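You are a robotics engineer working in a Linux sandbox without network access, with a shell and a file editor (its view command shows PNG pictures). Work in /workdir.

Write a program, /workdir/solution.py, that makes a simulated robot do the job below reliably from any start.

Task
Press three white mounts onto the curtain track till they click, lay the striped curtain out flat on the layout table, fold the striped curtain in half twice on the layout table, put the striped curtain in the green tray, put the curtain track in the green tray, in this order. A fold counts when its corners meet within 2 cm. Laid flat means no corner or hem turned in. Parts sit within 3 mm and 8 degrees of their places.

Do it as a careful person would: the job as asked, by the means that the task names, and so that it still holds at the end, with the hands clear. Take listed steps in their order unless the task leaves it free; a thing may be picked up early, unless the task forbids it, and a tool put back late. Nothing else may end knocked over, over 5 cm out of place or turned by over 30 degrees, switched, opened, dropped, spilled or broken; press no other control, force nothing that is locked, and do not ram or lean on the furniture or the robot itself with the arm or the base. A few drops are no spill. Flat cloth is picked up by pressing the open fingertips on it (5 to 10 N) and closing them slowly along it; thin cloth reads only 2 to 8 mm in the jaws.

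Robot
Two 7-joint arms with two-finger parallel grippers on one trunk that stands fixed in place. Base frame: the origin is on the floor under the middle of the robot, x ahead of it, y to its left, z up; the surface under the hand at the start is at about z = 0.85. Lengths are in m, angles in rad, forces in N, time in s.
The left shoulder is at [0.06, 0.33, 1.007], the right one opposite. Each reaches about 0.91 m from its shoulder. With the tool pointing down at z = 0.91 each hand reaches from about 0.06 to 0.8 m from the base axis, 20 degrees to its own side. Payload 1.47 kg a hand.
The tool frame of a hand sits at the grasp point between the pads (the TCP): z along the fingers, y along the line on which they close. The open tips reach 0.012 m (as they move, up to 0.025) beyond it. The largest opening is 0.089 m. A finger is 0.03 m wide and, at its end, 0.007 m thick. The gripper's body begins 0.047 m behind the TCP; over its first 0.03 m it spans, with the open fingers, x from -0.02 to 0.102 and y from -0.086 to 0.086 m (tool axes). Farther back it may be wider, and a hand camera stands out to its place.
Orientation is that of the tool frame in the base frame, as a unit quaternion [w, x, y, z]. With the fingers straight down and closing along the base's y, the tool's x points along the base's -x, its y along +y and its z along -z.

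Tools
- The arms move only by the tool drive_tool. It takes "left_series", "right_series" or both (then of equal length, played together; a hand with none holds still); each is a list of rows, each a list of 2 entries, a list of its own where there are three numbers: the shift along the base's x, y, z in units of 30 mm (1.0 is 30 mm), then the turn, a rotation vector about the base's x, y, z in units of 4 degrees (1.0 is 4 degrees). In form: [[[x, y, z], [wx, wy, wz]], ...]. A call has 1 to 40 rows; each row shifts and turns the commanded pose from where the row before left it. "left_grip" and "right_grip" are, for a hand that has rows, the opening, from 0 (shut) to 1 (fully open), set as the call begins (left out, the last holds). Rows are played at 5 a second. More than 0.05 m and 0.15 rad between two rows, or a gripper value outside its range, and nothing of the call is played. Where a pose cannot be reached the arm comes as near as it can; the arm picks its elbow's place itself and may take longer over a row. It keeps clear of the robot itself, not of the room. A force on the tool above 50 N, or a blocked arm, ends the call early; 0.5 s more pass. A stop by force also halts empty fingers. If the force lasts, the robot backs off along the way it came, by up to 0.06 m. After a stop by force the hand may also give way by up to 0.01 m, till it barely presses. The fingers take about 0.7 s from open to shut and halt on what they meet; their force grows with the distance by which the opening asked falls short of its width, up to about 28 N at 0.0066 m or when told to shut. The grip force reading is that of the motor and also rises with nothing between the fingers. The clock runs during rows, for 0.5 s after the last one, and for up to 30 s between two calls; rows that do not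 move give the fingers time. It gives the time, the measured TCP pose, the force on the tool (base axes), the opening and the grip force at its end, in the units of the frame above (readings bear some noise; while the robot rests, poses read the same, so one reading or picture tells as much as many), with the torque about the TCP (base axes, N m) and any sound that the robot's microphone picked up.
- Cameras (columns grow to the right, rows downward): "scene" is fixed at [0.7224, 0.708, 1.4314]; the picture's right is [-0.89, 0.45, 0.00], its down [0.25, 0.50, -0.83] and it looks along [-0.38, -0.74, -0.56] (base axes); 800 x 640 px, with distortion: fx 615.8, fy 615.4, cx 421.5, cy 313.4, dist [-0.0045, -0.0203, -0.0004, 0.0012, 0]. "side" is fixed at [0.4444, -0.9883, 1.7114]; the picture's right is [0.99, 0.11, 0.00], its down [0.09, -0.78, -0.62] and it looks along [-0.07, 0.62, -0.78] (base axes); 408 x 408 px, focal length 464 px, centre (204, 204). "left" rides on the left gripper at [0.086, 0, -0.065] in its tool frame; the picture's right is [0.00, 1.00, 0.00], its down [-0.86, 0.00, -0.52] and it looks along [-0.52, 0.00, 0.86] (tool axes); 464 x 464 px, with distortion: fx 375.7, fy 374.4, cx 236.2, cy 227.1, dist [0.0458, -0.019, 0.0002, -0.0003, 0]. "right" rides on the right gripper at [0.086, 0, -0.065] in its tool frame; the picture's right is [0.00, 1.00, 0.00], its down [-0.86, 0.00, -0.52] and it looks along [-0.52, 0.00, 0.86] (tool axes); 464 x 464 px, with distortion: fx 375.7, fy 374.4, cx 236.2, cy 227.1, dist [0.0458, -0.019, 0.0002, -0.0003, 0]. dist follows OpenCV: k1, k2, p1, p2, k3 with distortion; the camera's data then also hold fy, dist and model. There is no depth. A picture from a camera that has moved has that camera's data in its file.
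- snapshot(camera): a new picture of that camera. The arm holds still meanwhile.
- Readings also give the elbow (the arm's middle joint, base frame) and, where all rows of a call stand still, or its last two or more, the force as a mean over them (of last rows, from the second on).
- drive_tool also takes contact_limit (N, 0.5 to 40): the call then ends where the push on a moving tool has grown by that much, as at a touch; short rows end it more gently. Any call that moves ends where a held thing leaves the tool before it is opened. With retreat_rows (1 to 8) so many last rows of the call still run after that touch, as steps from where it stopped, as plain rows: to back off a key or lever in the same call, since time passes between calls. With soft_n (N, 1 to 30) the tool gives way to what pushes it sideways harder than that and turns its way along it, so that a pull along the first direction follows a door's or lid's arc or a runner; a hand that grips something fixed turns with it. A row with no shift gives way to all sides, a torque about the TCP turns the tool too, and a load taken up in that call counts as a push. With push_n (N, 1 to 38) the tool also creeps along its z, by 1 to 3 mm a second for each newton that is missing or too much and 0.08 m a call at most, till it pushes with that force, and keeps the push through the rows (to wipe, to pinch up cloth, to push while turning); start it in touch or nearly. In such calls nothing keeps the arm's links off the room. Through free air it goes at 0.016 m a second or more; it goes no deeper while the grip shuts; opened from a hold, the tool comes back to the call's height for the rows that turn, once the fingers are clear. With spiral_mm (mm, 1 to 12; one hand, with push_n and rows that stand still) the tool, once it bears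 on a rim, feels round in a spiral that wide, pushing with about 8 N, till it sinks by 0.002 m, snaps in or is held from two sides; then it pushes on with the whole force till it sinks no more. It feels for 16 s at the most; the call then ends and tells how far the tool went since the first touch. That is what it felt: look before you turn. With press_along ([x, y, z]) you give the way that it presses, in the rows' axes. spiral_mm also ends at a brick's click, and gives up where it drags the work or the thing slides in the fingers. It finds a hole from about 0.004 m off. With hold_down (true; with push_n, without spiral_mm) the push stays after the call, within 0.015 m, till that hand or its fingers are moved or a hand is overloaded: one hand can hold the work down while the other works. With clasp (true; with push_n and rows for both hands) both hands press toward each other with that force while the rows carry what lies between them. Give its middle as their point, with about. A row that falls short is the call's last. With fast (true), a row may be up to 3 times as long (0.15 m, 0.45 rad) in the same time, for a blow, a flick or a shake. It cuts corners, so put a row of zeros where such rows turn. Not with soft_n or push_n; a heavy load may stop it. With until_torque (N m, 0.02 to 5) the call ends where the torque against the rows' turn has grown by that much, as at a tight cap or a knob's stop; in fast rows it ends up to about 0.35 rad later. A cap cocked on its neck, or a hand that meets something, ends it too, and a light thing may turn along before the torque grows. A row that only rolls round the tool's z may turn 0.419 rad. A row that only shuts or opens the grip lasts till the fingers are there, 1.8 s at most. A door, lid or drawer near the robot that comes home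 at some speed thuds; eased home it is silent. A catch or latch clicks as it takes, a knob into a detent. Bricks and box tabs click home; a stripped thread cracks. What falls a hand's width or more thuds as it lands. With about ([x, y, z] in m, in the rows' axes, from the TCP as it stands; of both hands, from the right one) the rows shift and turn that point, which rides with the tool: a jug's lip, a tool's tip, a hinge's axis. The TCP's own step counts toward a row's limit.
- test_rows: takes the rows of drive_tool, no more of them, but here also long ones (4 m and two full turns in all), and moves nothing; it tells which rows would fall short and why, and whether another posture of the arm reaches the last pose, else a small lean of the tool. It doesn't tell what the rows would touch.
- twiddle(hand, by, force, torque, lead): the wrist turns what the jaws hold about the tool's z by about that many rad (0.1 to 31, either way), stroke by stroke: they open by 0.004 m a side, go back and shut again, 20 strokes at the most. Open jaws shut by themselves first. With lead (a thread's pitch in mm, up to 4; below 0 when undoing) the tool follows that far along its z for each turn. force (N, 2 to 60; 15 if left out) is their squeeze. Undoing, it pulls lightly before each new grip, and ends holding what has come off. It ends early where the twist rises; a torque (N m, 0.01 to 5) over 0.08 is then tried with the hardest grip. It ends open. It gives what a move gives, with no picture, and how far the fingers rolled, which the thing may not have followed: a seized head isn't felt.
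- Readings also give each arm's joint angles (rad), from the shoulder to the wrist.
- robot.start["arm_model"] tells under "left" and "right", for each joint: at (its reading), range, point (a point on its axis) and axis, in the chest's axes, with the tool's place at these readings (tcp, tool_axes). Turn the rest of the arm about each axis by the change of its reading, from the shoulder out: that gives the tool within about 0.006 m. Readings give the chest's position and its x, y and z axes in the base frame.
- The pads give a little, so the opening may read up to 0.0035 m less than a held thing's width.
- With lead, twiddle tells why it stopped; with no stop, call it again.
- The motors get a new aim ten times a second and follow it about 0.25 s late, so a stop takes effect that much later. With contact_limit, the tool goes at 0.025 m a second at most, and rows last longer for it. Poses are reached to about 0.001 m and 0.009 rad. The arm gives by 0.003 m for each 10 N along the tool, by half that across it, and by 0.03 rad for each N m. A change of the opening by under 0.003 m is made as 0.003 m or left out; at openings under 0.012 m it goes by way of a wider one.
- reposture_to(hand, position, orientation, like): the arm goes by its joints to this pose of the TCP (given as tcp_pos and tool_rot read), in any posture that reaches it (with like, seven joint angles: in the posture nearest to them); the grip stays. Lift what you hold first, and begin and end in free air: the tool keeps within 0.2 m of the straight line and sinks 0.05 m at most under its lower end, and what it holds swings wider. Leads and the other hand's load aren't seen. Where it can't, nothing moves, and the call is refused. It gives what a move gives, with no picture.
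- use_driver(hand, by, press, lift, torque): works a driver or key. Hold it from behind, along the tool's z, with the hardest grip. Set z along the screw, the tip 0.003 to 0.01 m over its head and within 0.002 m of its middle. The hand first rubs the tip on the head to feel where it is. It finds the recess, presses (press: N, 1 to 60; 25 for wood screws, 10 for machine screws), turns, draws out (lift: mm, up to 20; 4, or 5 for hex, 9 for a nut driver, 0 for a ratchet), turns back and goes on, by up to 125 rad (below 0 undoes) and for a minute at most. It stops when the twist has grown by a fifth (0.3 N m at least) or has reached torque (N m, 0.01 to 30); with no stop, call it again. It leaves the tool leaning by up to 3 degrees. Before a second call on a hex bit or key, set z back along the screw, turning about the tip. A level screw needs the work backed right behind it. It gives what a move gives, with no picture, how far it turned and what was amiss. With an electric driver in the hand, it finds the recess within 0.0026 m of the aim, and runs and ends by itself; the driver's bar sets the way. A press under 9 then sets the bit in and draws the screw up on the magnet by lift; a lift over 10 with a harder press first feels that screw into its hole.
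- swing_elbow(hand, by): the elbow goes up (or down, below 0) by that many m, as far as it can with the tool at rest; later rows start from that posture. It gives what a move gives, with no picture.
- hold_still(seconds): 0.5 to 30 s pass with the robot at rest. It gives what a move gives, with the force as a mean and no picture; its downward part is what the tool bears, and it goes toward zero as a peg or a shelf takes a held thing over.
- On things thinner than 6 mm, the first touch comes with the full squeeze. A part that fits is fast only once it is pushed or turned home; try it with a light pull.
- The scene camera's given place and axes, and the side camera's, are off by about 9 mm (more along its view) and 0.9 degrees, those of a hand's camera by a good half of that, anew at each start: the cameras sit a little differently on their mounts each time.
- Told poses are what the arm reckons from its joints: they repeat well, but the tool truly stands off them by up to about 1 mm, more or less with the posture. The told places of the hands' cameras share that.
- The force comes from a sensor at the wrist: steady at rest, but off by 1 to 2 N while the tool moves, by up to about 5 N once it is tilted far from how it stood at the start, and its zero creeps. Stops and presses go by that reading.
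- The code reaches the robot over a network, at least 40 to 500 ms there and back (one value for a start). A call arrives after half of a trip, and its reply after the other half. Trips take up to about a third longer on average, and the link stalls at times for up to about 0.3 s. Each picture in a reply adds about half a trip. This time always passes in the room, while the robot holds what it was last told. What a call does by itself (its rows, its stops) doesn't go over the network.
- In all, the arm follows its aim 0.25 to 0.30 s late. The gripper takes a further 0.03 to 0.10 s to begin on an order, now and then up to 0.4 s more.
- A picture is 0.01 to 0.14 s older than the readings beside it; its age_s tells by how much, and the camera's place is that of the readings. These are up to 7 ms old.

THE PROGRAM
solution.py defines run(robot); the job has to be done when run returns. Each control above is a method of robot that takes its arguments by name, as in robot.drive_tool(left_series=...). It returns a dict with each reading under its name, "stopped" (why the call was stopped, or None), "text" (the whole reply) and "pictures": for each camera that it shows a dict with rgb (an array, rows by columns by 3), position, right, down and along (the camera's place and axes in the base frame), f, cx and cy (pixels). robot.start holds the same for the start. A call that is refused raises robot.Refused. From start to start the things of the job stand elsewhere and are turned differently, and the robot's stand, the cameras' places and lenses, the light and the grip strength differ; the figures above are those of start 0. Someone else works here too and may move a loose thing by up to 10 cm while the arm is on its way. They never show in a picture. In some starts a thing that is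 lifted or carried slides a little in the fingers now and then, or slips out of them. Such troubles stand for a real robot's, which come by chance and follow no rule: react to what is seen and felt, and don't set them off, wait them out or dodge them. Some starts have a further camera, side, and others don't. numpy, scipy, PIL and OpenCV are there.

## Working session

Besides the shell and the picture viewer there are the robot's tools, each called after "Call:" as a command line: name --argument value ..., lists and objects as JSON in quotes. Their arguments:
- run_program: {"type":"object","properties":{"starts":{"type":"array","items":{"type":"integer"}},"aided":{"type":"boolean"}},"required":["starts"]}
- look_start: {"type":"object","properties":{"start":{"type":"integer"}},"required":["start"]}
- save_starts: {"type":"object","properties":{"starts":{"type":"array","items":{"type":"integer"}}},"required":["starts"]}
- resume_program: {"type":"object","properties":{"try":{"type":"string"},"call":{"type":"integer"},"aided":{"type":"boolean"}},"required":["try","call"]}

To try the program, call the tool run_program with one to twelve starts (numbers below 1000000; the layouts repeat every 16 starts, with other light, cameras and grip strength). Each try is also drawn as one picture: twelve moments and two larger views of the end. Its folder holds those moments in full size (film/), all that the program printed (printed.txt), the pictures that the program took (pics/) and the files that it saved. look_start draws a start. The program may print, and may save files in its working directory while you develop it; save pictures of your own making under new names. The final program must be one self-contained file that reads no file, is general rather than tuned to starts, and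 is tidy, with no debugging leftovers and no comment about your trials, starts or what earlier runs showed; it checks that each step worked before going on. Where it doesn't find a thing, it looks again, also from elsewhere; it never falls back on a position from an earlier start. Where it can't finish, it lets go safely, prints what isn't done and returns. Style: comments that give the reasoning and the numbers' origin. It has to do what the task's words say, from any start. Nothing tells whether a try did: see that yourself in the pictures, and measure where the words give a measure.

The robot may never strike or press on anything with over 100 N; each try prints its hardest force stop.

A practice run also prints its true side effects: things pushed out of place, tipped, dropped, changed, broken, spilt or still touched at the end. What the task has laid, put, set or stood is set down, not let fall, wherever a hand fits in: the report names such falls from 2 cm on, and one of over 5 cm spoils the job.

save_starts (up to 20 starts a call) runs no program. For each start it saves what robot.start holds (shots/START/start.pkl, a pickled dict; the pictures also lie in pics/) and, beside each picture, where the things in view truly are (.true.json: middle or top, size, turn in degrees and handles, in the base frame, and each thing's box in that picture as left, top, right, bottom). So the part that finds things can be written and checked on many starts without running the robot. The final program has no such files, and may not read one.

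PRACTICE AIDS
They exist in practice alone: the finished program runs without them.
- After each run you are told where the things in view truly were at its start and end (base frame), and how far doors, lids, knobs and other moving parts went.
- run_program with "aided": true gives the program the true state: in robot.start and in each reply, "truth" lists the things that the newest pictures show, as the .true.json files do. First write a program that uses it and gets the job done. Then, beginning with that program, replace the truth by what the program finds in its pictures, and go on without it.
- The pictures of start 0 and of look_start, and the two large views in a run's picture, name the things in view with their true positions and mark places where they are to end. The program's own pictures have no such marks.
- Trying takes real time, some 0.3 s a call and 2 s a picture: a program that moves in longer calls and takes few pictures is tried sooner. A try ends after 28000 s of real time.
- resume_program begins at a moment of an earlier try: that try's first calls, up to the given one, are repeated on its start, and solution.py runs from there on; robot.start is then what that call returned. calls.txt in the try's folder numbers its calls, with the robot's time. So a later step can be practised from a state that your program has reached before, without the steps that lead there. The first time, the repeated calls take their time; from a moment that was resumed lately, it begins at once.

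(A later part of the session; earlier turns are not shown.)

```bash
cd /workdir && cat prog/40_cloth.py prog/50_arms.py
```

```text
# ---------------------------------------------------------------------------------- seeing the curtain

def orange(plan):
    """Body and hem of the striped curtain; the red swatch is much less yellow."""
    return plan.opened((plan.red > 0.17) & (plan.yellow > -0.05), 0.003)


def line_through(points):
    middle = points.mean(0)
    direction = np.linalg.svd(points - middle, full_matrices=False)[2][0]
    return middle, direction * np.sign(direction @ (points[-1] - points[0]) + 1e-12)


def crossing(a, b):
    """Where two lines (point, direction) meet."""
    return a[0] + a[1] * ((b[0] - a[0]) @ normal(b[1])) / (a[1] @ normal(b[1]) + 1e-12)


@dataclass
class Corner:
    """A real corner of the curtain, with the directions in which its two edges leave it."""
    xy: np.ndarray
    edges: list
    tape: int = None        # which of the two edges carries the tape


class Cloth:
    """The striped curtain from above: orange with cream stripes, a white tape along one edge
    and a dark hem along the other three. An edge that shows neither is a fold."""

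    def __init__(self, pictures, near, table):
        self.plan = plan = Plan(pictures, TABLE + 0.002, 0.001, near, (0.42, 0.5))
        # Closing by 20 mm bridges the cream stripes, by 45 mm the tape as well.
        core = largest(plan.closed(orange(plan), 0.02))
        self.found = core.sum() * plan.cell ** 2 > 0.004
        if not self.found:
            return
        close_by = plan.distance(core) < 0.035
        coloured = orange(plan) & close_by
        white = (plan.pale > 0.5) & (plan.grey > 0) & (plan.light > -0.6) & close_by \
            & (plan.closed(coloured, 0.045) | ~table.marked(plan.xy))
        self.tape = plan.opened(plan.closed(white, 0.003), 0.014)   # too wide for a stripe
        # The hem's hue, (G - B) / (R - B), is 0.09 under the body's and its light 0.35 under.
        red, blue = np.exp(plan.red + 0.17), np.exp(-plan.yellow - 0.27)
        hue = (1 - blue) / np.maximum(red - blue, 1e-3)
        hue, light = (image - np.percentile(image[coloured], 55) for image in (hue, plan.light))
        self.hem = plan.opened(coloured & (hue < -0.01) & (hue / 0.09 + light / 0.35 < -1), 0.005)
        # A 3 mm strip of the body shows outside the tape, whose corners the opening has rounded.
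        fringe = (plan.distance(self.tape) < 0.006) & (white | (plan.red > 0.08))
        body = largest(plan.closed(core | coloured | self.tape | fringe, 0.016))
        border = max(cv2.findContours(body.astype(np.uint8), cv2.RETR_EXTERNAL,
                                      cv2.CHAIN_APPROX_NONE)[0], key=len)
        self.body = cv2.fillPoly(np.zeros(body.shape, np.uint8), [border], 1) > 0
        self.tape &= self.body
        self.hem &= self.body
        self.centre = plan.xy[self.body].mean(0)
        self.whole = plan.distance(~plan.seen)[self.body].min() > 0.003
        # The outline in steps of 1 mm, running anticlockwise.
        points = plan.place(border[:, 0, ::-1])
        if cv2.contourArea(points.astype(np.float32), oriented=True) < 0:
            points = points[::-1]
        run = np.cumsum(norm(points - np.roll(points, 1, 0)))
        self.outline = np.stack([np.interp(np.arange(0, run[-1], 0.001), run, c) for c in points.T], -1)

    def stretch(self, start, first, last):
        """Outline points from `first` to `last` mm on from the point numbered `start`."""
        return self.outline[(start + np.linspace(first, last, abs(last - first) + 1).astype(int))
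                            % len(self.outline)]

    def share(self, mask, points):
        return self.plan.sample(mask, points).mean()

    def corners(self):
        """The curtain's real corners on the outline: about square, with hem or tape on both edges."""
        ahead, behind = (np.roll(self.outline, n, 0) - self.outline for n in (-30, 30))
        angle = np.arctan2(ahead[:, 0] * behind[:, 1] - ahead[:, 1] * behind[:, 0],
                           (ahead * behind).sum(1)) % (2 * PI)
        sharpest = np.min([np.roll(angle, n) for n in range(-20, 21)], 0)
        found = []
        for i in np.flatnonzero((angle == sharpest) & (angle < 2.1) & (angle > 1.0)):
            lines = [line_through(self.stretch(i, 5 * way, 36 * way)) for way in (1, -1)]
            xy, edges = crossing(*lines), [line[1] for line in lines]
            if norm(xy - self.outline[i]) > 0.012 or abs(edges[0] @ edges[1]) > 0.45:
                continue
            # Look at the middle of the hem (14 mm wide or more) and of the tape (3 to 25 mm in).
            inside = lambda way, first, last, depth: self.stretch(i, first * way, last * way) \
                + depth * way * normal(edges[way < 0])
            hem = [self.share(self.hem, inside(way, 28, 48, 0.007)) > 0.6 for way in (1, -1)]
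            tape = [self.share(self.tape, inside(way, 10, 48, 0.013)) > 0.7 for way in (1, -1)]
            if all(hem) and self.share(self.hem, xy + 0.01 * sum(edges)) > 0.5:
                found.append(Corner(xy, edges))
            found += [Corner(xy, edges, k) for k in (0, 1) if tape[k] and hem[1 - k]]
        return found

    def tape_ends(self):
        """Points on the visible tape 15 mm from its two ends, the right one first."""
        points = self.plan.xy[self.tape]
        if len(points) < 200:
            return None
        middle, direction = line_through(points)
        along = (points - middle) @ direction * np.sign(direction[1] + 1e-9)
        ends = [points[abs(along - limit) < 0.03] for limit in (along.min(), along.max())]
        return [end[norm(end - np.median(end, axis=0)).argmin()] for end in ends]

    def quadrangle(self):
        """The corners, anticlockwise, of four straight sides fitted to the outline, and the
        outline's largest distance from those sides."""
        box = cv2.boxPoints(cv2.minAreaRect(self.outline.astype(np.float32))).astype(float)
        box = box[np.argsort([heading(c - box.mean(0)) for c in box])]
        for _ in range(2):
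            sides = [(a, (b - a) / norm(b - a)) for a, b in zip(box, np.roll(box, -1, 0))]
            off = np.array([abs((self.outline - a) @ normal(d)) for a, d in sides])
            own = [self.outline[off.argmin(0) == k] for k in range(4)]
            if min(map(len, own)) < 20:
                return box, np.inf
            lines = [line_through(points) for points in own]
            box = np.array([crossing(lines[k - 1], lines[k]) for k in range(4)])
        return box, off.min(0).max()

    def edging(self, a, b):
        """How much of the worst 5 cm of the side from a to b (anticlockwise) shows hem or tape."""
        along = np.arange(0.01, norm(b - a) - 0.01, 0.002)[:, None] * (b - a) / norm(b - a) + a
        inward = normal(b - a) / norm(b - a)
        shows = np.max([self.plan.sample(self.hem | self.tape, along + depth * inward)
                        for depth in (0.007, 0.013)], 0)
        return np.convolve(shows, np.ones(25) / 25, 'valid').min() if len(shows) > 25 else 0

    def flaw(self):
        """How far, in m, the curtain is from a flat rectangle of its size; infinite if an edge
        or corner is turned in."""
        box, ragged = self.quadrangle()
        following = np.roll(box, -1, 0)
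        if not self.whole or ragged > 0.03 or len(self.corners()) < 4 \
                or min(self.edging(a, b) for a, b in zip(box, following)) < 0.7:
            return np.inf
        sides = norm(following - box)
        size = np.roll([CLOTH_LONG, CLOTH_SHORT] * 2, int(sides[1] > sides[0]))
        skew = abs(norm(box[0] - box[2]) - norm(box[1] - box[3])) / 2
        return max(abs(sides - size).max(), skew, ragged)


class Table:
    """What lies on the table that is no part of the job, from a view of all of it."""

    def __init__(self, pictures):
        self.plan = plan = Plan(pictures, TABLE, 0.002, (0.5, 0), (0.42, 0.8))
        curtain = plan.distance(largest(plan.closed(orange(plan), 0.02)))
        other = plan.seen & ~plan.wood & (curtain > 0.035)
        # The paint spots are flat and at most 5 cm across, so they are in nobody's way.
        things = plan.opened(other & (plan.grey < 0.1), 0.012) | plan.opened(other, 0.06)
        self.marks = plan.distance(plan.seen & (plan.pale > 0.4) & (curtain > 0.035)) < 0.004
        self.clearance = plan.distance(things)
        self.to_curtain = curtain
        wood = plan.xy[plan.opened(plan.wood, 0.02) & (abs(plan.xy[..., 1]) < 0.3)]
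        self.edge = np.percentile(wood[:, 0], 0.5)      # x of the table's near edge

    def marked(self, xy):
        return self.plan.sample(self.marks, xy) > 0.5

    def room(self, xy):
        """The least distance of these points from other things and from the table's edge."""
        return min(self.plan.sample(self.clearance, xy).min(), np.min(xy[..., 0]) - self.edge)


# ---------------------------------------------------------------------------------- moving

PARK = {hand: Pose([0.33, 0.45 * SIDE[hand], 1.1], PI) for hand in HANDS}
CLEAR = 0.965       # TCP height at which the fingertips pass over the heaped curtain (7 cm high)


def overhead(xy, z):
    """The pose whose camera, set at 0.54 rad to the fingers, looks straight down on xy."""
    return Pose([xy[0] - 0.04, xy[1], z], PI, (0.54, 0))


class Arms:
    """The robot, moved by poses instead of rows, with calibrated pictures."""

    def __init__(self, robot):
        self.robot, self.readings = robot, robot.start
        self.errors = {hand: np.zeros(6) for hand in HANDS}
        self.clicks = 0         # mounts heard to snap on, less those heard to pop off

    def call(self, control, **arguments):
        """Work a control; returns why it was stopped, or None."""
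        reply = getattr(self.robot, control)(**arguments)
        for line in reply['text'].splitlines():
            if 'heard:' in line:
                self.clicks += line.count('snap') - line.count('pop')
        self.readings = {**self.readings, **reply}
        return reply['stopped']

    def pose(self, hand):
        p = self.readings[f'{hand}_tcp_pos']
        axes = Rotation.from_quat(np.roll(self.readings[f'{hand}_tool_rot'], -1)).as_matrix()
        slant = max(norm(axes[:2, 2]), 1e-9)
        lean = axes[:2, 2] / slant * math.atan2(slant, -axes[2, 2])
        yaw = -heading((Pose(p, 0, lean).axes().T @ axes)[:, 0])
        # The last joint tells in which turn the yaw lies.
        rough = azimuth(hand, p) + SIDE[hand] * (self.readings[f'{hand}_joint angles'][6] + PI)
        return Pose(p, rough + wrap(yaw - rough), lean)

    def width(self, hand):
        return self.readings[f'{hand}_grip_width']

    def holds(self, hand, least, most):
        return least < self.width(hand) < most and self.readings[f'{hand}_grip_force'] > 12

    def look(self, hand):
        self.call('snapshot', camera=hand)
        return Picture(self.readings['pictures'][hand], self.pose(hand), self.width(hand),
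                       self.errors[hand])

    def move(self, paths, opening=None, step=0.04, turn=0.13, rest=0, **options):
        """Lead one or both hands through their poses, in rows of at most `step` and `turn`,
        and add `rest` rows that stand still. Returns why it was stopped, or None."""
        legs = {hand: [self.pose(hand)] + (path if isinstance(path, list) else [path])
                for hand, path in paths.items()}
        rows = {hand: [] for hand in paths}
        for stage in zip(*(zip(poses, poses[1:]) for poses in legs.values())):
            count = math.ceil(max(max(norm(b.p - a.p) / step, 1e-6,
                                      math.hypot(b.yaw - a.yaw, norm(b.lean - a.lean)) / turn)
                                  for a, b in stage))
            for hand, (a, b) in zip(legs, stage):
                poses = [a.toward(b, i / count) for i in range(count + 1)]
                for old, new in zip(poses, poses[1:]):
                    spin = Rotation.from_matrix(new.axes() @ old.axes().T).as_rotvec(degrees=True)
                    rows[hand].append([((new.p - old.p) / 0.03).tolist(), (spin / 4).tolist()])
        for hand in rows:
            rows[hand] += [[[0, 0, 0], [0, 0, 0]]] * rest
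            if opening is not None:
                options[f'{hand}_grip'] = opening / OPEN
        for first in range(0, len(rows[hand]), 40):
            series = {f'{hand}_series': rows[hand][first:first + 40] for hand in rows}
            stopped = self.call('drive_tool', **series, **options)
            if stopped:
                return stopped
        return None

    def stay(self, hands, opening=None, rest=1, **options):
        """Work the jaws or press without moving."""
        return self.move({hand: [] for hand in hands}, opening, rest=rest, **options)

    def arrived(self, goals, within):
        return all(norm(self.pose(hand).p - goal.p) < within
                   and abs(wrap(self.pose(hand).yaw - goal.yaw)) < 0.1 for hand, goal in goals.items())

    def settle(self, goals, within):
        """Move to the goals and take out what the arms fall short by."""
        for _ in range(3):
            if self.arrived(goals, within):
                break
            self.move(goals, rest=1)
        return self.arrived(goals, within)

    def rise(self, z=CLEAR):
        low = {hand: self.pose(hand).z(z) for hand in HANDS if self.pose(hand).p[2] < z - 0.005}
        if low:
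            self.move(low)

    def travel(self, goals, opening=OPEN):
        """Take empty hands up, across and down to their goals; a hand without one makes room."""
        ends = {hand: legal(hand, goals.get(hand, PARK[hand])) for hand in HANDS}
        self.rise()
        self.move({hand: end.z(max(end.p[2], CLEAR)) for hand, end in ends.items()}, opening,
                  step=0.07, turn=0.28, rest=1, fast=True)
        for hand in HANDS:
            if self.readings[f'{hand}_elbow'][2] < 1.12:    # keep it well above the table's things
                self.call('swing_elbow', hand=hand, by=0.15)
        return self.settle({hand: ends[hand] for hand in goals}, 0.004)

    def calibrate(self):
        """Look at the bare middle of the table from several sides and heights."""
        shots = [(hand, self.look(hand)) for hand in HANDS]
        for view in (lambda side: Pose([0.5, 0.16 * side, 0.99], 0.0),
                     lambda side: Pose([0.52, 0.16 * side, 0.99], PI),
                     lambda side: overhead((0.52, 0.2 * side), 1.25)):
            self.travel({hand: view(SIDE[hand]) for hand in HANDS})
            shots += [(hand, self.look(hand)) for hand in HANDS]
        self.errors = camera_errors(shots)

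    def survey(self, attempt=0):
        """Both cameras' pictures of the table, each attempt from another place."""
        x, y = [(0.52, 0.27), (0.6, 0.2), (0.44, 0.36), (0.56, 0.4)][attempt % 4]
        self.travel({hand: overhead((x, y * SIDE[hand]), 1.26) for hand in HANDS})
        return [self.look(hand) for hand in HANDS]
```

```bash
cd /workdir && cat prog/60_track.py
```

```text
# ---------------------------------------------------------------------------------- track and mounts

MOUNT_GRIP = TABLE + 0.029      # TCP height: the fingertips end 5 mm above the mount's foot
TRACK_GRIP = TABLE + 0.0285     # here they end 4 mm above the table
LIFT = 0.042                    # clears mounts and the tray's rim, yet a slip does no harm
JAWS = 0.042                    # opening on the way down to a part: 8 mm of play a side or more
PITCHES = (0, 0.2, -0.2, 0.35, -0.35, 0.5, -0.5)    # tilting the fingers outward adds reach


def fingers(pose, opening=JAWS):
    """Points on the outline of the two fingertips."""
    ahead = unit(pose.yaw)
    return np.array([pose.p[:2] + side * (opening / 2 + out) * normal(ahead) + along * ahead
                     for side in (-1, 1) for out in (0, 0.008) for along in (-0.015, 0, 0.015)])


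def pitched(point, yaw, pitch, depth):
    """The pose, tilted about the closing line, that has `point` that deep beyond the TCP."""
    return Pose(point, yaw, pitch * unit(yaw)).drawn_back(depth)


def grid(xs, ys):
    return [np.array([x, y]) for x in xs for y in ys]


class Scene:
    """Track, mounts and free room, as one survey shows them."""

    def __init__(self, pictures, mistaken=()):
        self.table = Table(pictures)
        self.track = find_track(pictures, (0.55, 0.0), (0.38, 0.65))
        self.loose, self.bare = [], []
        for picture in pictures:
            for xy in find_mounts([picture], picture.position, 0.34):
                if all(norm(xy - other) > 0.015 for other in self.loose + list(mistaken)):
                    self.loose.append(xy)
        for number in (-1, 0, 1) if self.track else ():
            stud = self.track.stud(number)
            self.loose = [xy for xy in self.loose if norm(xy - stud) > 0.015]
            if not any(norm(xy - stud) < 0.008 for picture in pictures
                       for xy in find_mounts([picture], stud, 0.04, TRACK_TOP)):
                self.bare.append(number)

    def room(self, points, mount=None, track=True):
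        """The least distance of the points from anything but that mount (and the track)."""
        gaps = [self.table.room(points), self.table.plan.sample(self.table.to_curtain, points).min()]
        gaps += [norm(points - xy).min() - MOUNT_HEAD / 2 for xy in self.loose if xy is not mount]
        if track:
            gaps.append(norm(points[:, None] - self.track.outline()).min() - MOUNT_HEAD / 2)
        return min(gaps)

    def way(self, start, end):
        """A point by way of which something carried low gets round the curtain."""
        def cost(via):
            line = np.concatenate([np.linspace(start, via, 20), np.linspace(via, end, 20)])
            gap = self.table.plan.sample(self.table.to_curtain, line)
            return norm(via - start) + norm(end - via) + np.maximum(0.06 - gap, 0).sum()
        return min([(start + end) / 2] + grid(np.arange(0.4, 0.65, 0.04), np.arange(-0.2, 0.4, 0.04)),
                   key=cost)


class TrackWork:
    """Everything that is done with the track and its mounts."""

    def __init__(self, arms):
        self.arms = arms
        self.mistaken = []      # spots that looked like a mount only from afar
        self.misses = 0

    def survey(self):
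        """A scene with the track and all three mounts in it, or as many as can be found."""
        scenes = []
        for attempt in range(4):
            scene = Scene(self.arms.survey(attempt), self.mistaken)
            if scene.track:
                scenes.append(scene)
                if len(scene.loose) >= len(scene.bare):
                    return scene
        if not scenes:
            raise GiveUp('the track is nowhere to be seen')
        return max(scenes, key=lambda scene: len(scene.loose) - len(scene.bare))

    def fit_mounts(self):
        for _ in range(16):
            scene = self.survey()
            if not scene.bare and self.arms.clicks >= 3:
                return scene
            if not self.workable(scene.track):
                self.move_track(scene, self.work_place(scene))
            elif not scene.bare:
                self.press_all(scene.track)
            elif scene.loose:
                self.fit_one(scene)
            else:
                raise GiveUp('a mount is nowhere to be seen')
        raise GiveUp('not all mounts have clicked')

    @staticmethod
    def workable(track, spare=0.008):
        """Whether either hand gets above every stud with its fingers upright."""
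        return all(reach_room(hand, Pose(at_height(track.stud(number), 0.93), 0)) > spare
                   for hand in HANDS for number in (-1, 1))

    def work_place(self, scene):
        places = [Track(xy, angle) for xy in grid(np.arange(0.38, 0.6, 0.02), np.arange(-0.12, 0.1, 0.03))
                  for angle in np.arange(0, PI, PI / 12)]
        return max((place for place in places if self.workable(place, 0.02)),
                   key=lambda place: min(scene.room(place.outline(), track=False), 0.06)
                   - 0.01 * norm(place.centre - scene.track.centre))

    # -- carrying

    def put_down(self, hand, pose):
        """Lower what the hand holds till it stands, let go and lift the hand clear."""
        self.arms.move({hand: pose.up(0.008)})
        self.arms.move({hand: pose.up(-0.008)}, contact_limit=4)
        self.let_go(hand)

    def let_go(self, hand):
        self.arms.stay([hand], JAWS)
        self.arms.move({hand: self.arms.pose(hand).drawn_back(0.05)})

    def take(self, hand, pose, width):
        """Go down round a part and shut the jaws; True if they hold something of that width."""
        arms = self.arms
        arms.settle({hand: pose.drawn_back(0.035)}, 0.001)
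        if not arms.move({hand: pose}, JAWS, contact_limit=6):
            arms.stay([hand], 0)
            if arms.holds(hand, width - 0.002, width + 0.001):
                return True
        self.let_go(hand)
        return False

    def carry(self, hand, path, width):
        """False if the part has slipped out on the way."""
        self.arms.move({hand: path}, step=0.03)
        return self.arms.holds(hand, width - 0.003, width + 0.002)

    def track_grasps(self, scene, place, floor):
        """All ways (cost, hand, offset, yaw, pitch, pose at the end) to move the track there."""
        for hand in HANDS:
            for yaw in (scene.track.angle, scene.track.angle + PI):
                # Between two studs, and as near the middle as may be, so that it hangs level.
                for offset in (-0.075, -0.038, 0.038, 0.075):
                    for pitch in PITCHES:
                        grasp = legal(hand, self.track_grasp(scene.track.centre, offset, yaw, pitch))
                        cramped = max(0.01 - scene.room(fingers(grasp), track=False), 0)
                        for turned in (place.angle, place.angle + PI):
                            end = self.track_grasp(place.centre, offset, turned, pitch)
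                            end = legal(hand, end.up(floor - TABLE))
                            if feasible(hand, grasp.up(LIFT), end.up(LIFT)):
                                cost = 10 * abs(offset) + abs(pitch) + 100 * cramped \
                                    + 0.1 * abs(end.yaw - grasp.yaw)
                                yield cost, hand, offset, yaw, pitch, end

    @staticmethod
    def track_grasp(centre, offset, yaw, pitch):
        # A tilted fingertip dips by half its width times the tilt.
        tip = at_height(centre + offset * unit(yaw), TRACK_GRIP - TIP + 0.015 * abs(pitch))
        return pitched(tip, yaw, pitch, TIP)

    def move_track(self, scene, place, floor=TABLE):
        """Try once to move the track to a place; the next look tells whether that worked."""
        arms = self.arms
        ways = sorted(self.track_grasps(scene, place, floor), key=lambda way: way[0])
        if not ways:
            raise GiveUp('the track is out of reach')
        _, hand, offset, yaw, pitch, end = ways[0]
        arms.travel({hand: self.track_grasp(scene.track.centre, offset, yaw, pitch).drawn_back(0.08)},
                    JAWS)
        track = refine_track([arms.look(hand)], Track(scene.track.centre, yaw), 0.02)
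        if track is None:
            return
        grasp = legal(hand, self.track_grasp(track.centre, offset, track.angle, pitch))
        if self.take(hand, grasp, TRACK_WIDTH) \
                and self.carry(hand, [grasp.up(LIFT), end.z(grasp.p[2] + LIFT)], TRACK_WIDTH):
            self.put_down(hand, end)

    def park_track(self):
        """Get the finished track out of the curtain's way, beyond the tray; returns the table."""
        for _ in range(6):
            scene = self.fit_mounts()
            if scene.track.outline()[:, 1].max() < -0.23:
                return scene.table
            places = [Track(xy, angle) for xy in grid(np.arange(0.5, 0.75, 0.01), (-0.41,))
                      for angle in (PI / 2 - 0.2, PI / 2, PI / 2 + 0.2)]
            self.move_track(scene, max(places, key=lambda place: -0.01 * place.centre[0]
                                       + min(scene.room(place.outline(), track=False), 0.06)))
        raise GiveUp('the track could not be moved out of the way')

    # -- mounts

    def mount_grasps(self, scene):
        """All ways (cost, hand, mount, pose) to take a loose mount."""
        for mount in scene.loose:
            for yaw in np.arange(0, 2 * PI, PI / 12):
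                for pitch in PITCHES:
                    pose = pitched(at_height(mount, MOUNT_GRIP - 0.011), yaw, pitch, 0.011)
                    cramped = max(0.012 - scene.room(fingers(pose), mount), 0)
                    for hand in HANDS:
                        if feasible(hand, pose.up(LIFT)):
                            cost = 2 * abs(pitch) + 100 * cramped - 0.1 * yaw_room(hand, pose) \
                                + norm(mount - SHOULDER[hand][:2])
                            yield cost, hand, mount, legal(hand, pose)

    def fit_one(self, scene):
        """Try once to fit a mount, or first to bring it where it can be taken upright."""
        arms = self.arms
        ways = sorted(self.mount_grasps(scene), key=lambda way: way[0])
        if not ways:
            raise GiveUp('a mount is out of reach')
        _, hand, mount, grasp = ways[min(3 * self.misses, len(ways) - 1)]
        arms.travel({hand: grasp.drawn_back(0.055)}, JAWS)
        seen = [xy for xy in find_mounts([arms.look(hand)], mount, 0.04) if norm(xy - mount) < 0.012]
        if not seen:
            self.mistaken = self.mistaken[-1:] + [mount]
            return
        grasp = grasp.at(grasp.p + at_height(seen[0] - mount, 0))
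        if not self.take(hand, grasp, MOUNT_HEAD):
            self.misses += 1
            return
        self.misses = 0
        grasp = arms.pose(hand)
        if norm(grasp.lean) > 0.1 or not self.seat(scene, hand, grasp):
            if arms.holds(hand, MOUNT_HEAD - 0.004, MOUNT_HEAD + 0.004):
                self.stand_mount(scene, hand, mount, grasp)

    def stand_mount(self, scene, hand, mount, grasp):
        """Set the held mount on a free spot where it is easy to take."""
        here = self.arms.pose(hand)
        spot = max(grid(np.arange(0.4, 0.64, 0.02), np.arange(-0.1, 0.3, 0.02) * SIDE[hand]),
                   key=lambda xy: min(scene.room(xy[None], mount), 0.06) - 0.02 * norm(xy - here.p[:2])
                   + min(reach_room(hand, Pose(at_height(xy, 0.93), 0)), 0.04))
        end = here.at(at_height(spot, grasp.p[2]))
        if self.carry(hand, [here.z(grasp.p[2] + LIFT), end.up(LIFT)], MOUNT_HEAD):
            self.put_down(hand, end)

    def seat(self, scene, hand, grasp):
        """Put the held mount on a bare stud and press it; False if the stud was not found."""
        arms, track = self.arms, scene.track
        below_tcp = grasp.p[2] - TABLE - MOUNT_HEIGHT
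        held = find_held_mount(arms.look(hand), below_tcp)
        # Hover across the track and 25 mm past the stud, so that the camera sees it.
        hovers = [(number, legal(hand, Pose(at_height(track.stud(number) + 0.025 * unit(yaw),
                                                      grasp.p[2] + LIFT), yaw)))
                  for number in scene.bare for yaw in (track.angle - PI / 2, track.angle + PI / 2)]
        number, hover = max(hovers, key=lambda way: min(yaw_room(hand, way[1]), 0.8)
                            + min(reach_room(hand, way[1]), 0.02) * 30
                            - 0.05 * abs(way[1].yaw - grasp.yaw))
        via = grasp.toward(hover, 0.5).at(at_height(scene.way(grasp.p[:2], hover.p[:2]), hover.p[2]))
        if held is None or not self.carry(hand, [grasp.up(LIFT), via, hover], MOUNT_HEAD):
            return False
        arms.settle({hand: hover}, 0.002)
        picture = arms.look(hand)
        stud, dot, hover = find_stud(picture, track, number), find_held_mount(picture, below_tcp), \
            picture.tool
        if stud is None or dot is None:
            return False
        in_jaws = lambda xy, pose: at_height(xy - pose.p[:2], 0) @ pose.axes()
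        if norm(in_jaws(dot, hover) - in_jaws(held, grasp)) > 0.0015:
            return False        # it has slid, and one picture cannot tell which way
        home = Pose(at_height(hover.p[:2] + stud - dot, grasp.p[2] + TRACK_TOP - TABLE), hover.yaw)
        arms.move({hand: home.z(hover.p[2])})
        arms.settle({hand: home.up(STUD_HEIGHT + 0.003)}, 0.0004)
        self.press(hand, home)
        self.let_go(hand)
        return True

    def press(self, hand, home):
        arms, clicks = self.arms, self.arms.clicks
        arms.move({hand: home.up(0.001)}, contact_limit=4)
        if arms.pose(hand).p[2] > home.p[2] + 0.005:
            arms.stay([hand], push_n=25, spiral_mm=4)
        for force in (25, 35):
            if arms.clicks == clicks:
                arms.stay([hand], rest=5, push_n=force)

    def press_all(self, track):
        """Press the mounts that sit on the studs with shut fingertips till all have clicked."""
        arms = self.arms
        for number in (-1, 0, 1):
            if arms.clicks < 3:
                hand = 'left' if track.stud(number)[1] > 0 else 'right'
                top = Pose(at_height(track.stud(number), TRACK_TOP + MOUNT_HEIGHT + TIP), PI)
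                arms.travel({hand: top.up(0.015)}, 0)
                arms.move({hand: legal(hand, top)}, contact_limit=4)
                arms.stay([hand], rest=5, push_n=30)
        arms.clicks = max(arms.clicks, 3)       # what takes 30 N without a sound is home already

    def into_tray(self, place):
        """Lay the track at its place in the tray."""
        for _ in range(6):
            scene = Scene(look_at_tray(self.arms))
            if scene.track is None:
                scene = self.survey()
            if norm(scene.track.centre - place.centre) < 0.03:
                return
            self.move_track(scene, place, TRAY_FLOOR)
        raise GiveUp('the track is not in the tray')


def look_at_tray(arms):
    arms.travel({'right': overhead((0.46, -0.48), 1.3)})
    return [arms.look('right')]
```

```bash
cd /workdir && cat prog/70_curtain.py prog/80_run.py dev/wrap.py dev/build.sh
```

```text
# ---------------------------------------------------------------------------------- the curtain

PINCH_Z = TABLE + 0.029     # the fingertips are just above flat cloth
INSET = 0.017               # half a finger's width, so that a pinch ends at the corner
STRADDLE = 0.04             # opening for a pinch across an edge: one finger on the bare table
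BITE = 0.006                # how far inside the edge such a pinch is centred
STRIP = BITE + STRADDLE / 2     # the width of cloth that then stands up between the jaws


def corner_pinch(corner, along, inward):
    """A pinch across the edge that leaves the corner in the direction `along`."""
    return Pose(at_height(corner + INSET * along + BITE * inward, PINCH_Z), heading(along))


def half_turned(pose):
    return replace(pose, yaw=pose.yaw + PI)


class CurtainWork:
    """Laying out, folding and stowing the striped curtain."""

    def __init__(self, arms, table):
        self.arms, self.table = arms, table
        self.near = table.plan.xy[table.to_curtain == 0].mean(0)
        self.far = min(table.edge + 0.53, 0.70)     # of the laid curtain: short of the swatches

    def look(self):
        """The curtain from above, with the hands clear of it."""
        for attempt in range(4):
            self.arms.travel({'left': overhead((min(self.near[0] - 0.08, 0.46), self.near[1]), 1.33)})
            cloth = Cloth([self.arms.look('left')], self.near, self.table)
            if not cloth.found:
                cloth = Cloth(self.arms.survey(attempt), (0.5, 0), self.table)
            if cloth.found:
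                self.near = cloth.centre
                if cloth.whole or attempt:
                    return cloth
        raise GiveUp('the curtain is nowhere to be seen')

    def holding(self, hands):
        return all(self.arms.holds(hand, 0.0006, 0.02) for hand in hands)

    def pinch(self, poses, opening=STRADDLE):
        """Take the cloth at these poses; if a hand gets none, all let go."""
        arms = self.arms
        if not arms.travel({hand: pose.z(0.945) for hand, pose in poses.items()}, opening):
            return False
        arms.move({hand: legal(hand, pose) for hand, pose in poses.items()}, step=0.03)
        arms.stay(poses, rest=2, push_n=7)
        arms.stay(poses, 0, push_n=7)
        if not self.holding(poses):
            self.release(poses)
            return False
        return True

    def release(self, hands, opening=0.03):
        self.arms.stay(hands, opening)
        self.arms.rise()

    def lead(self, paths, **options):
        """Move the held cloth; if it slips from a hand, lower it and let go."""
        self.arms.move(paths, step=0.03, **options)
        if self.holding(paths):
            return True
        self.arms.move({hand: self.arms.pose(hand).z(PINCH_Z + 0.02) for hand in paths})
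        self.release(paths)
        return False

    # -- laying out

    def lay_flat(self):
        for _ in range(10):
            cloth = self.look()
            if cloth.flaw() < 0.015:
                return cloth
            plans = list(self.lay_plans(cloth))
            if plans:
                self.lay(*min(plans, key=lambda plan: plan[0])[1:])
            else:
                self.drag(cloth)
        raise GiveUp('the curtain is not flat')

    def drag(self, cloth):
        """Draw the heap out by the right end of its tape, which frees the two left corners."""
        ends = cloth.tape_ends()
        start = ends[0] if ends else cloth.centre
        goal = np.array([min(self.table.edge + 0.29, 0.46), -0.18])
        if start[1] < -0.1:
            start, goal = ends[1] if ends else start, np.array([0.5, 0.3])
        pose = Pose(at_height(start, PINCH_Z), PI / 2)
        if self.pinch({'left': pose}, 0.035):
            here = self.arms.pose('left')
            if self.lead({'left': [here.z(0.905), here.at(at_height(goal, 0.905))]}):
                self.release(['left'])

    def edges(self, cloth):
        """Edges by which the curtain might be lifted: (cost, two pinches, length)."""
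        corners = cloth.corners()
        for i, a in enumerate(corners):
            for b in corners[:i]:
                gap = norm(b.xy - a.xy)
                toward = (b.xy - a.xy) / gap
                ka, kb = np.argmax(np.array(a.edges) @ toward), np.argmax(np.array(b.edges) @ -toward)
                bent = 2 - a.edges[ka] @ toward + b.edges[kb] @ toward
                tapes = (a.tape is not None) + (b.tape is not None)
                length = CLOTH_SHORT if tapes == 1 else CLOTH_LONG
                fits = all(c.tape is None or (c.tape == k) == (tapes == 2) for c, k in ((a, ka), (b, kb)))
                if fits and 0.14 < gap < length + 0.025 and bent < 1:
                    yield bent, [corner_pinch(c.xy, c.edges[k], c.edges[1 - k])
                                 for c, k in ((a, ka), (b, kb))], length
        ends = cloth.tape_ends()
        if ends and norm(ends[1] - ends[0]) > 0.25:
            along = heading(ends[1] - ends[0])
            yield 2, [Pose(at_height(xy, PINCH_Z), along + k * PI) for k, xy in enumerate(ends)], CLOTH_LONG

    def lay_plans(self, cloth):
        """Ways (cost, pinches, yaws when lifted, edge length) that both arms can manage."""
        for cost, pinches, length in self.edges(cloth):
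            for poses in (dict(zip(HANDS, pinches)), dict(zip(HANDS, pinches[::-1]))):
                turn = wrap(-PI / 2 - heading(poses['right'].p - poses['left'].p))
                yaws = {}
                for hand, pose in list(poses.items()):
                    # The held edge ends up running straight across to the other hand.
                    change = turn + wrap(-SIDE[hand] * PI / 2 - pose.yaw - turn)
                    for option in (half_turned(pose), pose):
                        start = legal(hand, option)
                        end = Pose([0.4, 0.17 * SIDE[hand], 0.9], start.yaw + change)
                        if feasible(hand, start, end) and abs(legal(hand, end).yaw - end.yaw) < 1:
                            poses[hand], yaws[hand] = start, end.yaw
                if len(yaws) == 2 and abs(turn) < 1.9:
                    yield cost + 0.2 * abs(turn), poses, yaws, length

    def lay(self, poses, yaws, length):
        """Lift the curtain by an edge till it hangs free, pull that edge straight, and draw it
        forward and down so that the rest trails out flat behind."""
        arms, drop = self.arms, CLOTH_LONG + CLOTH_SHORT - length
        far = self.far - 0.04 * (drop < length)
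        near, top = max(far - drop - 0.09, 0.22), TABLE + drop + 0.03

        def both(x, z, gap):
            return {hand: Pose([x, SIDE[hand] * gap / 2, z], yaws[hand]) for hand in HANDS}

        def path(*stations):
            return {hand: [station[hand] for station in stations] for hand in HANDS}

        if not self.pinch(poses):
            return
        gap = max(min(norm(poses['left'].p - poses['right'].p), length - 2 * INSET) - 0.015, 0.2)
        if not self.lead(path({hand: arms.pose(hand).z(0.95) for hand in HANDS},
                              both(near + 0.06, top - 0.05, gap), both(near, top, gap))):
            return
        arms.move(both(near, top, length - 2 * INSET + 0.01), contact_limit=3)
        gap = arms.pose('left').p[1] - arms.pose('right').p[1] - 0.004
        arms.move(both(near, top, gap), rest=2)
        if self.lead(path(both(far - 0.14, 0.93, gap), both(far - 0.03, 0.89, gap),
                          both(far - STRIP, PINCH_Z + 0.002, gap))):
            arms.stay(HANDS, 0.04)
            arms.move(path(both(far, PINCH_Z + 0.004, gap), both(far + 0.005, 0.92, gap)), step=0.02)
        self.near = np.array([far - drop / 2, 0])

    # -- folding

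    @staticmethod
    def sides(cloth):
        """The near and the far corners, each by hand, and the directions left and away."""
        box = cloth.quadrangle()[0]
        first = np.argmin([(a + b)[0] for a, b in zip(box, np.roll(box, -1, 0))])
        near_left, near_right, far_right, far_left = np.roll(box, -first, 0)
        left = near_left + far_left - near_right - far_right
        left /= norm(left)
        return dict(zip(HANDS, (near_left, near_right))), dict(zip(HANDS, (far_left, far_right))), \
            left, -normal(left)

    def fold(self, cloth):
        """Bring the two far corners over onto the near ones."""
        arms = self.arms
        near, far, left, away = self.sides(cloth)
        poses = {hand: corner_pinch(far[hand], -SIDE[hand] * left, -away) for hand in HANDS}
        if not self.pinch(poses):
            return
        paths = {}
        for hand in HANDS:
            start = arms.pose(hand)
            goal = near[hand] - SIDE[hand] * INSET * left + 0.75 * STRIP * away
            end = start.at(at_height(goal, TABLE + 0.008 + TIP))
            # A third of the length high: any higher, and the lower half would be lifted too.
            paths[hand] = [start.toward(end, (1 - math.cos(t)) / 2).up(norm(far[hand] - near[hand]) / 3 * math.sin(t))
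                           for t in np.linspace(0, PI, 11)[1:]]
        if self.lead(paths):
            self.release(HANDS, 0.07)
        self.near = (3 * sum(near.values()) + sum(far.values())) / 8

    def turn(self, cloth):
        """Take the once folded curtain by its open edge and lay that edge toward the tray, so
        that the second fold too can be made from far to near with both hands."""
        arms = self.arms
        near, far, left, away = self.sides(cloth)
        depth = norm(far['left'] - near['left'])
        poses = {hand: corner_pinch(near[hand], -SIDE[hand] * left, away) for hand in HANDS}
        poses['right'] = half_turned(poses['right'])
        if not self.pinch(poses):
            return
        half = norm(poses['left'].p - poses['right'].p) / 2
        x = self.table.edge + 0.06 + half
        x = max(x, 0.46)
        starts = {hand: arms.pose(hand) for hand in HANDS}
        angle, middle = heading(left), (starts['left'].p + starts['right'].p) / 2

        def both(centre, direction):
            return {hand: Pose(centre + at_height(SIDE[hand] * half * unit(direction), 0),
                               starts[hand].yaw + direction - angle) for hand in HANDS}

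        top = TABLE + depth + 0.025
        y = 0.15
        end = y - depth - 0.04
        stations = [both(np.array([middle[0] + depth / 2, middle[1], top]), angle)]
        stations += [both((1 - t) * stations[0]['left'].p / 2 + (1 - t) * stations[0]['right'].p / 2
                          + t * np.array([x, y, top]), angle * (1 - t)) for t in np.linspace(0, 1, 7)[1:]]
        stations += [both(np.array([x, end + 0.07, 0.91]), 0), both(np.array([x, end + STRIP, PINCH_Z + 0.003]), 0)]
        if self.lead({hand: [station[hand] for station in stations] for hand in HANDS}):
            self.release(HANDS, 0.07)
        self.near = np.array([x, end + depth / 2])

    def fold_twice(self, cloth):
        self.fold(cloth)
        self.turn(self.look())
        self.fold(self.look())
        return self.look()

    def into_tray(self, cloth):
        arms = self.arms
        tray = find_tray(look_at_tray(arms), (0.46, -0.48))
        if tray is None:
            raise GiveUp('the tray is nowhere to be seen')
        centre, angle = tray
        near, far, left, away = self.sides(cloth)
        length = norm(near['left'] - near['right'])
        edge = (near['right'] + far['right']) / 2
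        pose = Pose(at_height(edge + BITE * left, PINCH_Z), heading(-away))
        across = normal(unit(angle))
        if self.pinch({'right': pose}):
            start = arms.pose('right')
            at = lambda v, z: Pose(at_height(centre + v * across, z), start.yaw + wrap(angle - heading(away)))
            if self.lead({'right': [start.up(0.05), at(0.17, 0.95), at(-0.03, 0.93), at(-0.095, TRAY_FLOOR + 0.03)]}):
                self.release(['right'], 0.04)
        return Track(centre + 0.105 * across, angle)


# ---------------------------------------------------------------------------------- the job

def run(robot):
    arms = Arms(robot)
    try:
        arms.calibrate()
        track = TrackWork(arms)
        curtain = CurtainWork(arms, track.park_track())
        place = curtain.into_tray(curtain.fold_twice(curtain.lay_flat()))
        track.into_tray(place)
        print('Done.')
    except GiveUp as trouble:
        print(f'Not done: {trouble}.')
    arms.travel({})


# ======================= DEV WRAPPER (not part of the final program)
import os, time, traceback, builtins, functools
_LOG = open('log.txt', 'w')
START = int(os.getcwd().split('start')[-1]) if 'start' in os.getcwd() else 0
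def log(*a):
    _LOG.write(' '.join(str(x) for x in a) + '\n'); _LOG.flush()
np.set_printoptions(precision=4, suppress=True, legacy='1.25')
class _Proxy:
    def __init__(s, r): s.r = r; s.start = r.start; s.Refused = r.Refused; s.n = 0; s.clock = r.start.get('clock', 0); s.truth = r.start.get('truth')
    def __getattr__(s, name):
        def f(**kw):
            t = time.time(); r = getattr(s.r, name)(**kw); s.n += 1
            opts = {k: (round(v, 2) if isinstance(v, float) else v) for k, v in kw.items() if not k.endswith('series')}
            rows = [f'{k[0]}{len(v)}' for k, v in kw.items() if k.endswith('series')]
            extra = [l[:150] for l in r['text'].split('\n') if not l.startswith(('left', 'right', 'chest', 'clock', 'taken', 'stopped'))]
            line = f'[{s.n} {name[:5]} {" ".join(rows)} {opts} t={r.get("clock", s.clock):.0f} real {time.time() - t:.0f}] {(r["stopped"] or "")[:90]} {" ".join(extra)}'
            s.clock = r.get('clock', s.clock)
            if 'left_tcp_pos' in r:
                for h in HANDS:
                    if r[h + '_tcp_pos'][2] < 0.96 or r[h + '_grip_force'] > 5 or r['stopped']:
                        line += f' | {h[0]} {r[h + "_tcp_pos"]} F{r[h + "_contact_force"]} w{r[h + "_grip_width"]} gf{r[h + "_grip_force"]}'
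            log(line)
            if r.get('truth'):
                s.truth = r['truth']
                for t in r['truth']:
                    if t['name'] == 'striped curtain': log('   T curtain', t['own_corners'], 'top', t['top_z'], 'open', t['lies_open'])
                log('   T', *[f"{t['name'][-5:]} {t['centre']} y{t.get('yaw')} t{t.get('tilt')};" for t in r['truth'] if t['name'] in ('track mount', 'curtain track')])
            return r
        return f
def _trace(cls, *names):
    for name in names:
        def deco(fn, name=name):
            @functools.wraps(fn)
            def g(*a, **k):
                log('>', name, *[x for x in a[1:] if isinstance(x, (str, int, float, Pose, Track, dict))]); r = fn(*a, **k)
                if isinstance(r, (bool, Track, np.ndarray, tuple)) or cls is None: log('<', name, r)
                if isinstance(r, Scene): log('< scene', r.track, 'loose', r.loose, 'bare', r.bare, 'edge', r.table.edge)
                if isinstance(r, Cloth):
                    q = r.quadrangle(); log('< cloth', 'flaw %.3f' % r.flaw(), 'rag %.3f' % q[1], 'box', q[0].round(3).tolist(), 'corners', [(c.xy.round(3).tolist(), c.tape) for c in r.corners()])
                return r
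            return g
        if cls is None: globals()[name] = deco(globals()[name])
        elif hasattr(cls, name): setattr(cls, name, deco(getattr(cls, name)))
#VARIANTS
_trace(TrackWork, 'survey', 'move_track', 'take', 'fit_one', 'stand_mount', 'seat', 'press', 'press_all', 'into_tray', 'right_mount')
_trace(CurtainWork, 'look', 'pinch', 'drag', 'lay', 'fold', 'turn', 'into_tray', 'lay_flat')
_trace(None, 'find_stud', 'find_held_mount', 'find_tray')
_run = run
def run(robot):
    global PROXY
    PROXY = _Proxy(robot)
    try: _run(PROXY)
    except Exception: log(traceback.format_exc()); print(traceback.format_exc()[-300:])
    log('END cpu', time.process_time())
#!/bin/bash
# usage: build.sh [variant file]
cd /workdir
python3 - "$1" <<'PY'
import sys, glob
s = ''.join(open(f).read() for f in sorted(glob.glob('prog/*.py')))
w = open('dev/wrap.py').read().replace('#VARIANTS', open(sys.argv[1]).read() if sys.argv[1] else '')
open('solution.py', 'w').write(s + w)
compile(s + w, 'solution.py', 'exec')
PY
python3 -m pyflakes solution.py 2>/dev/null | head
```

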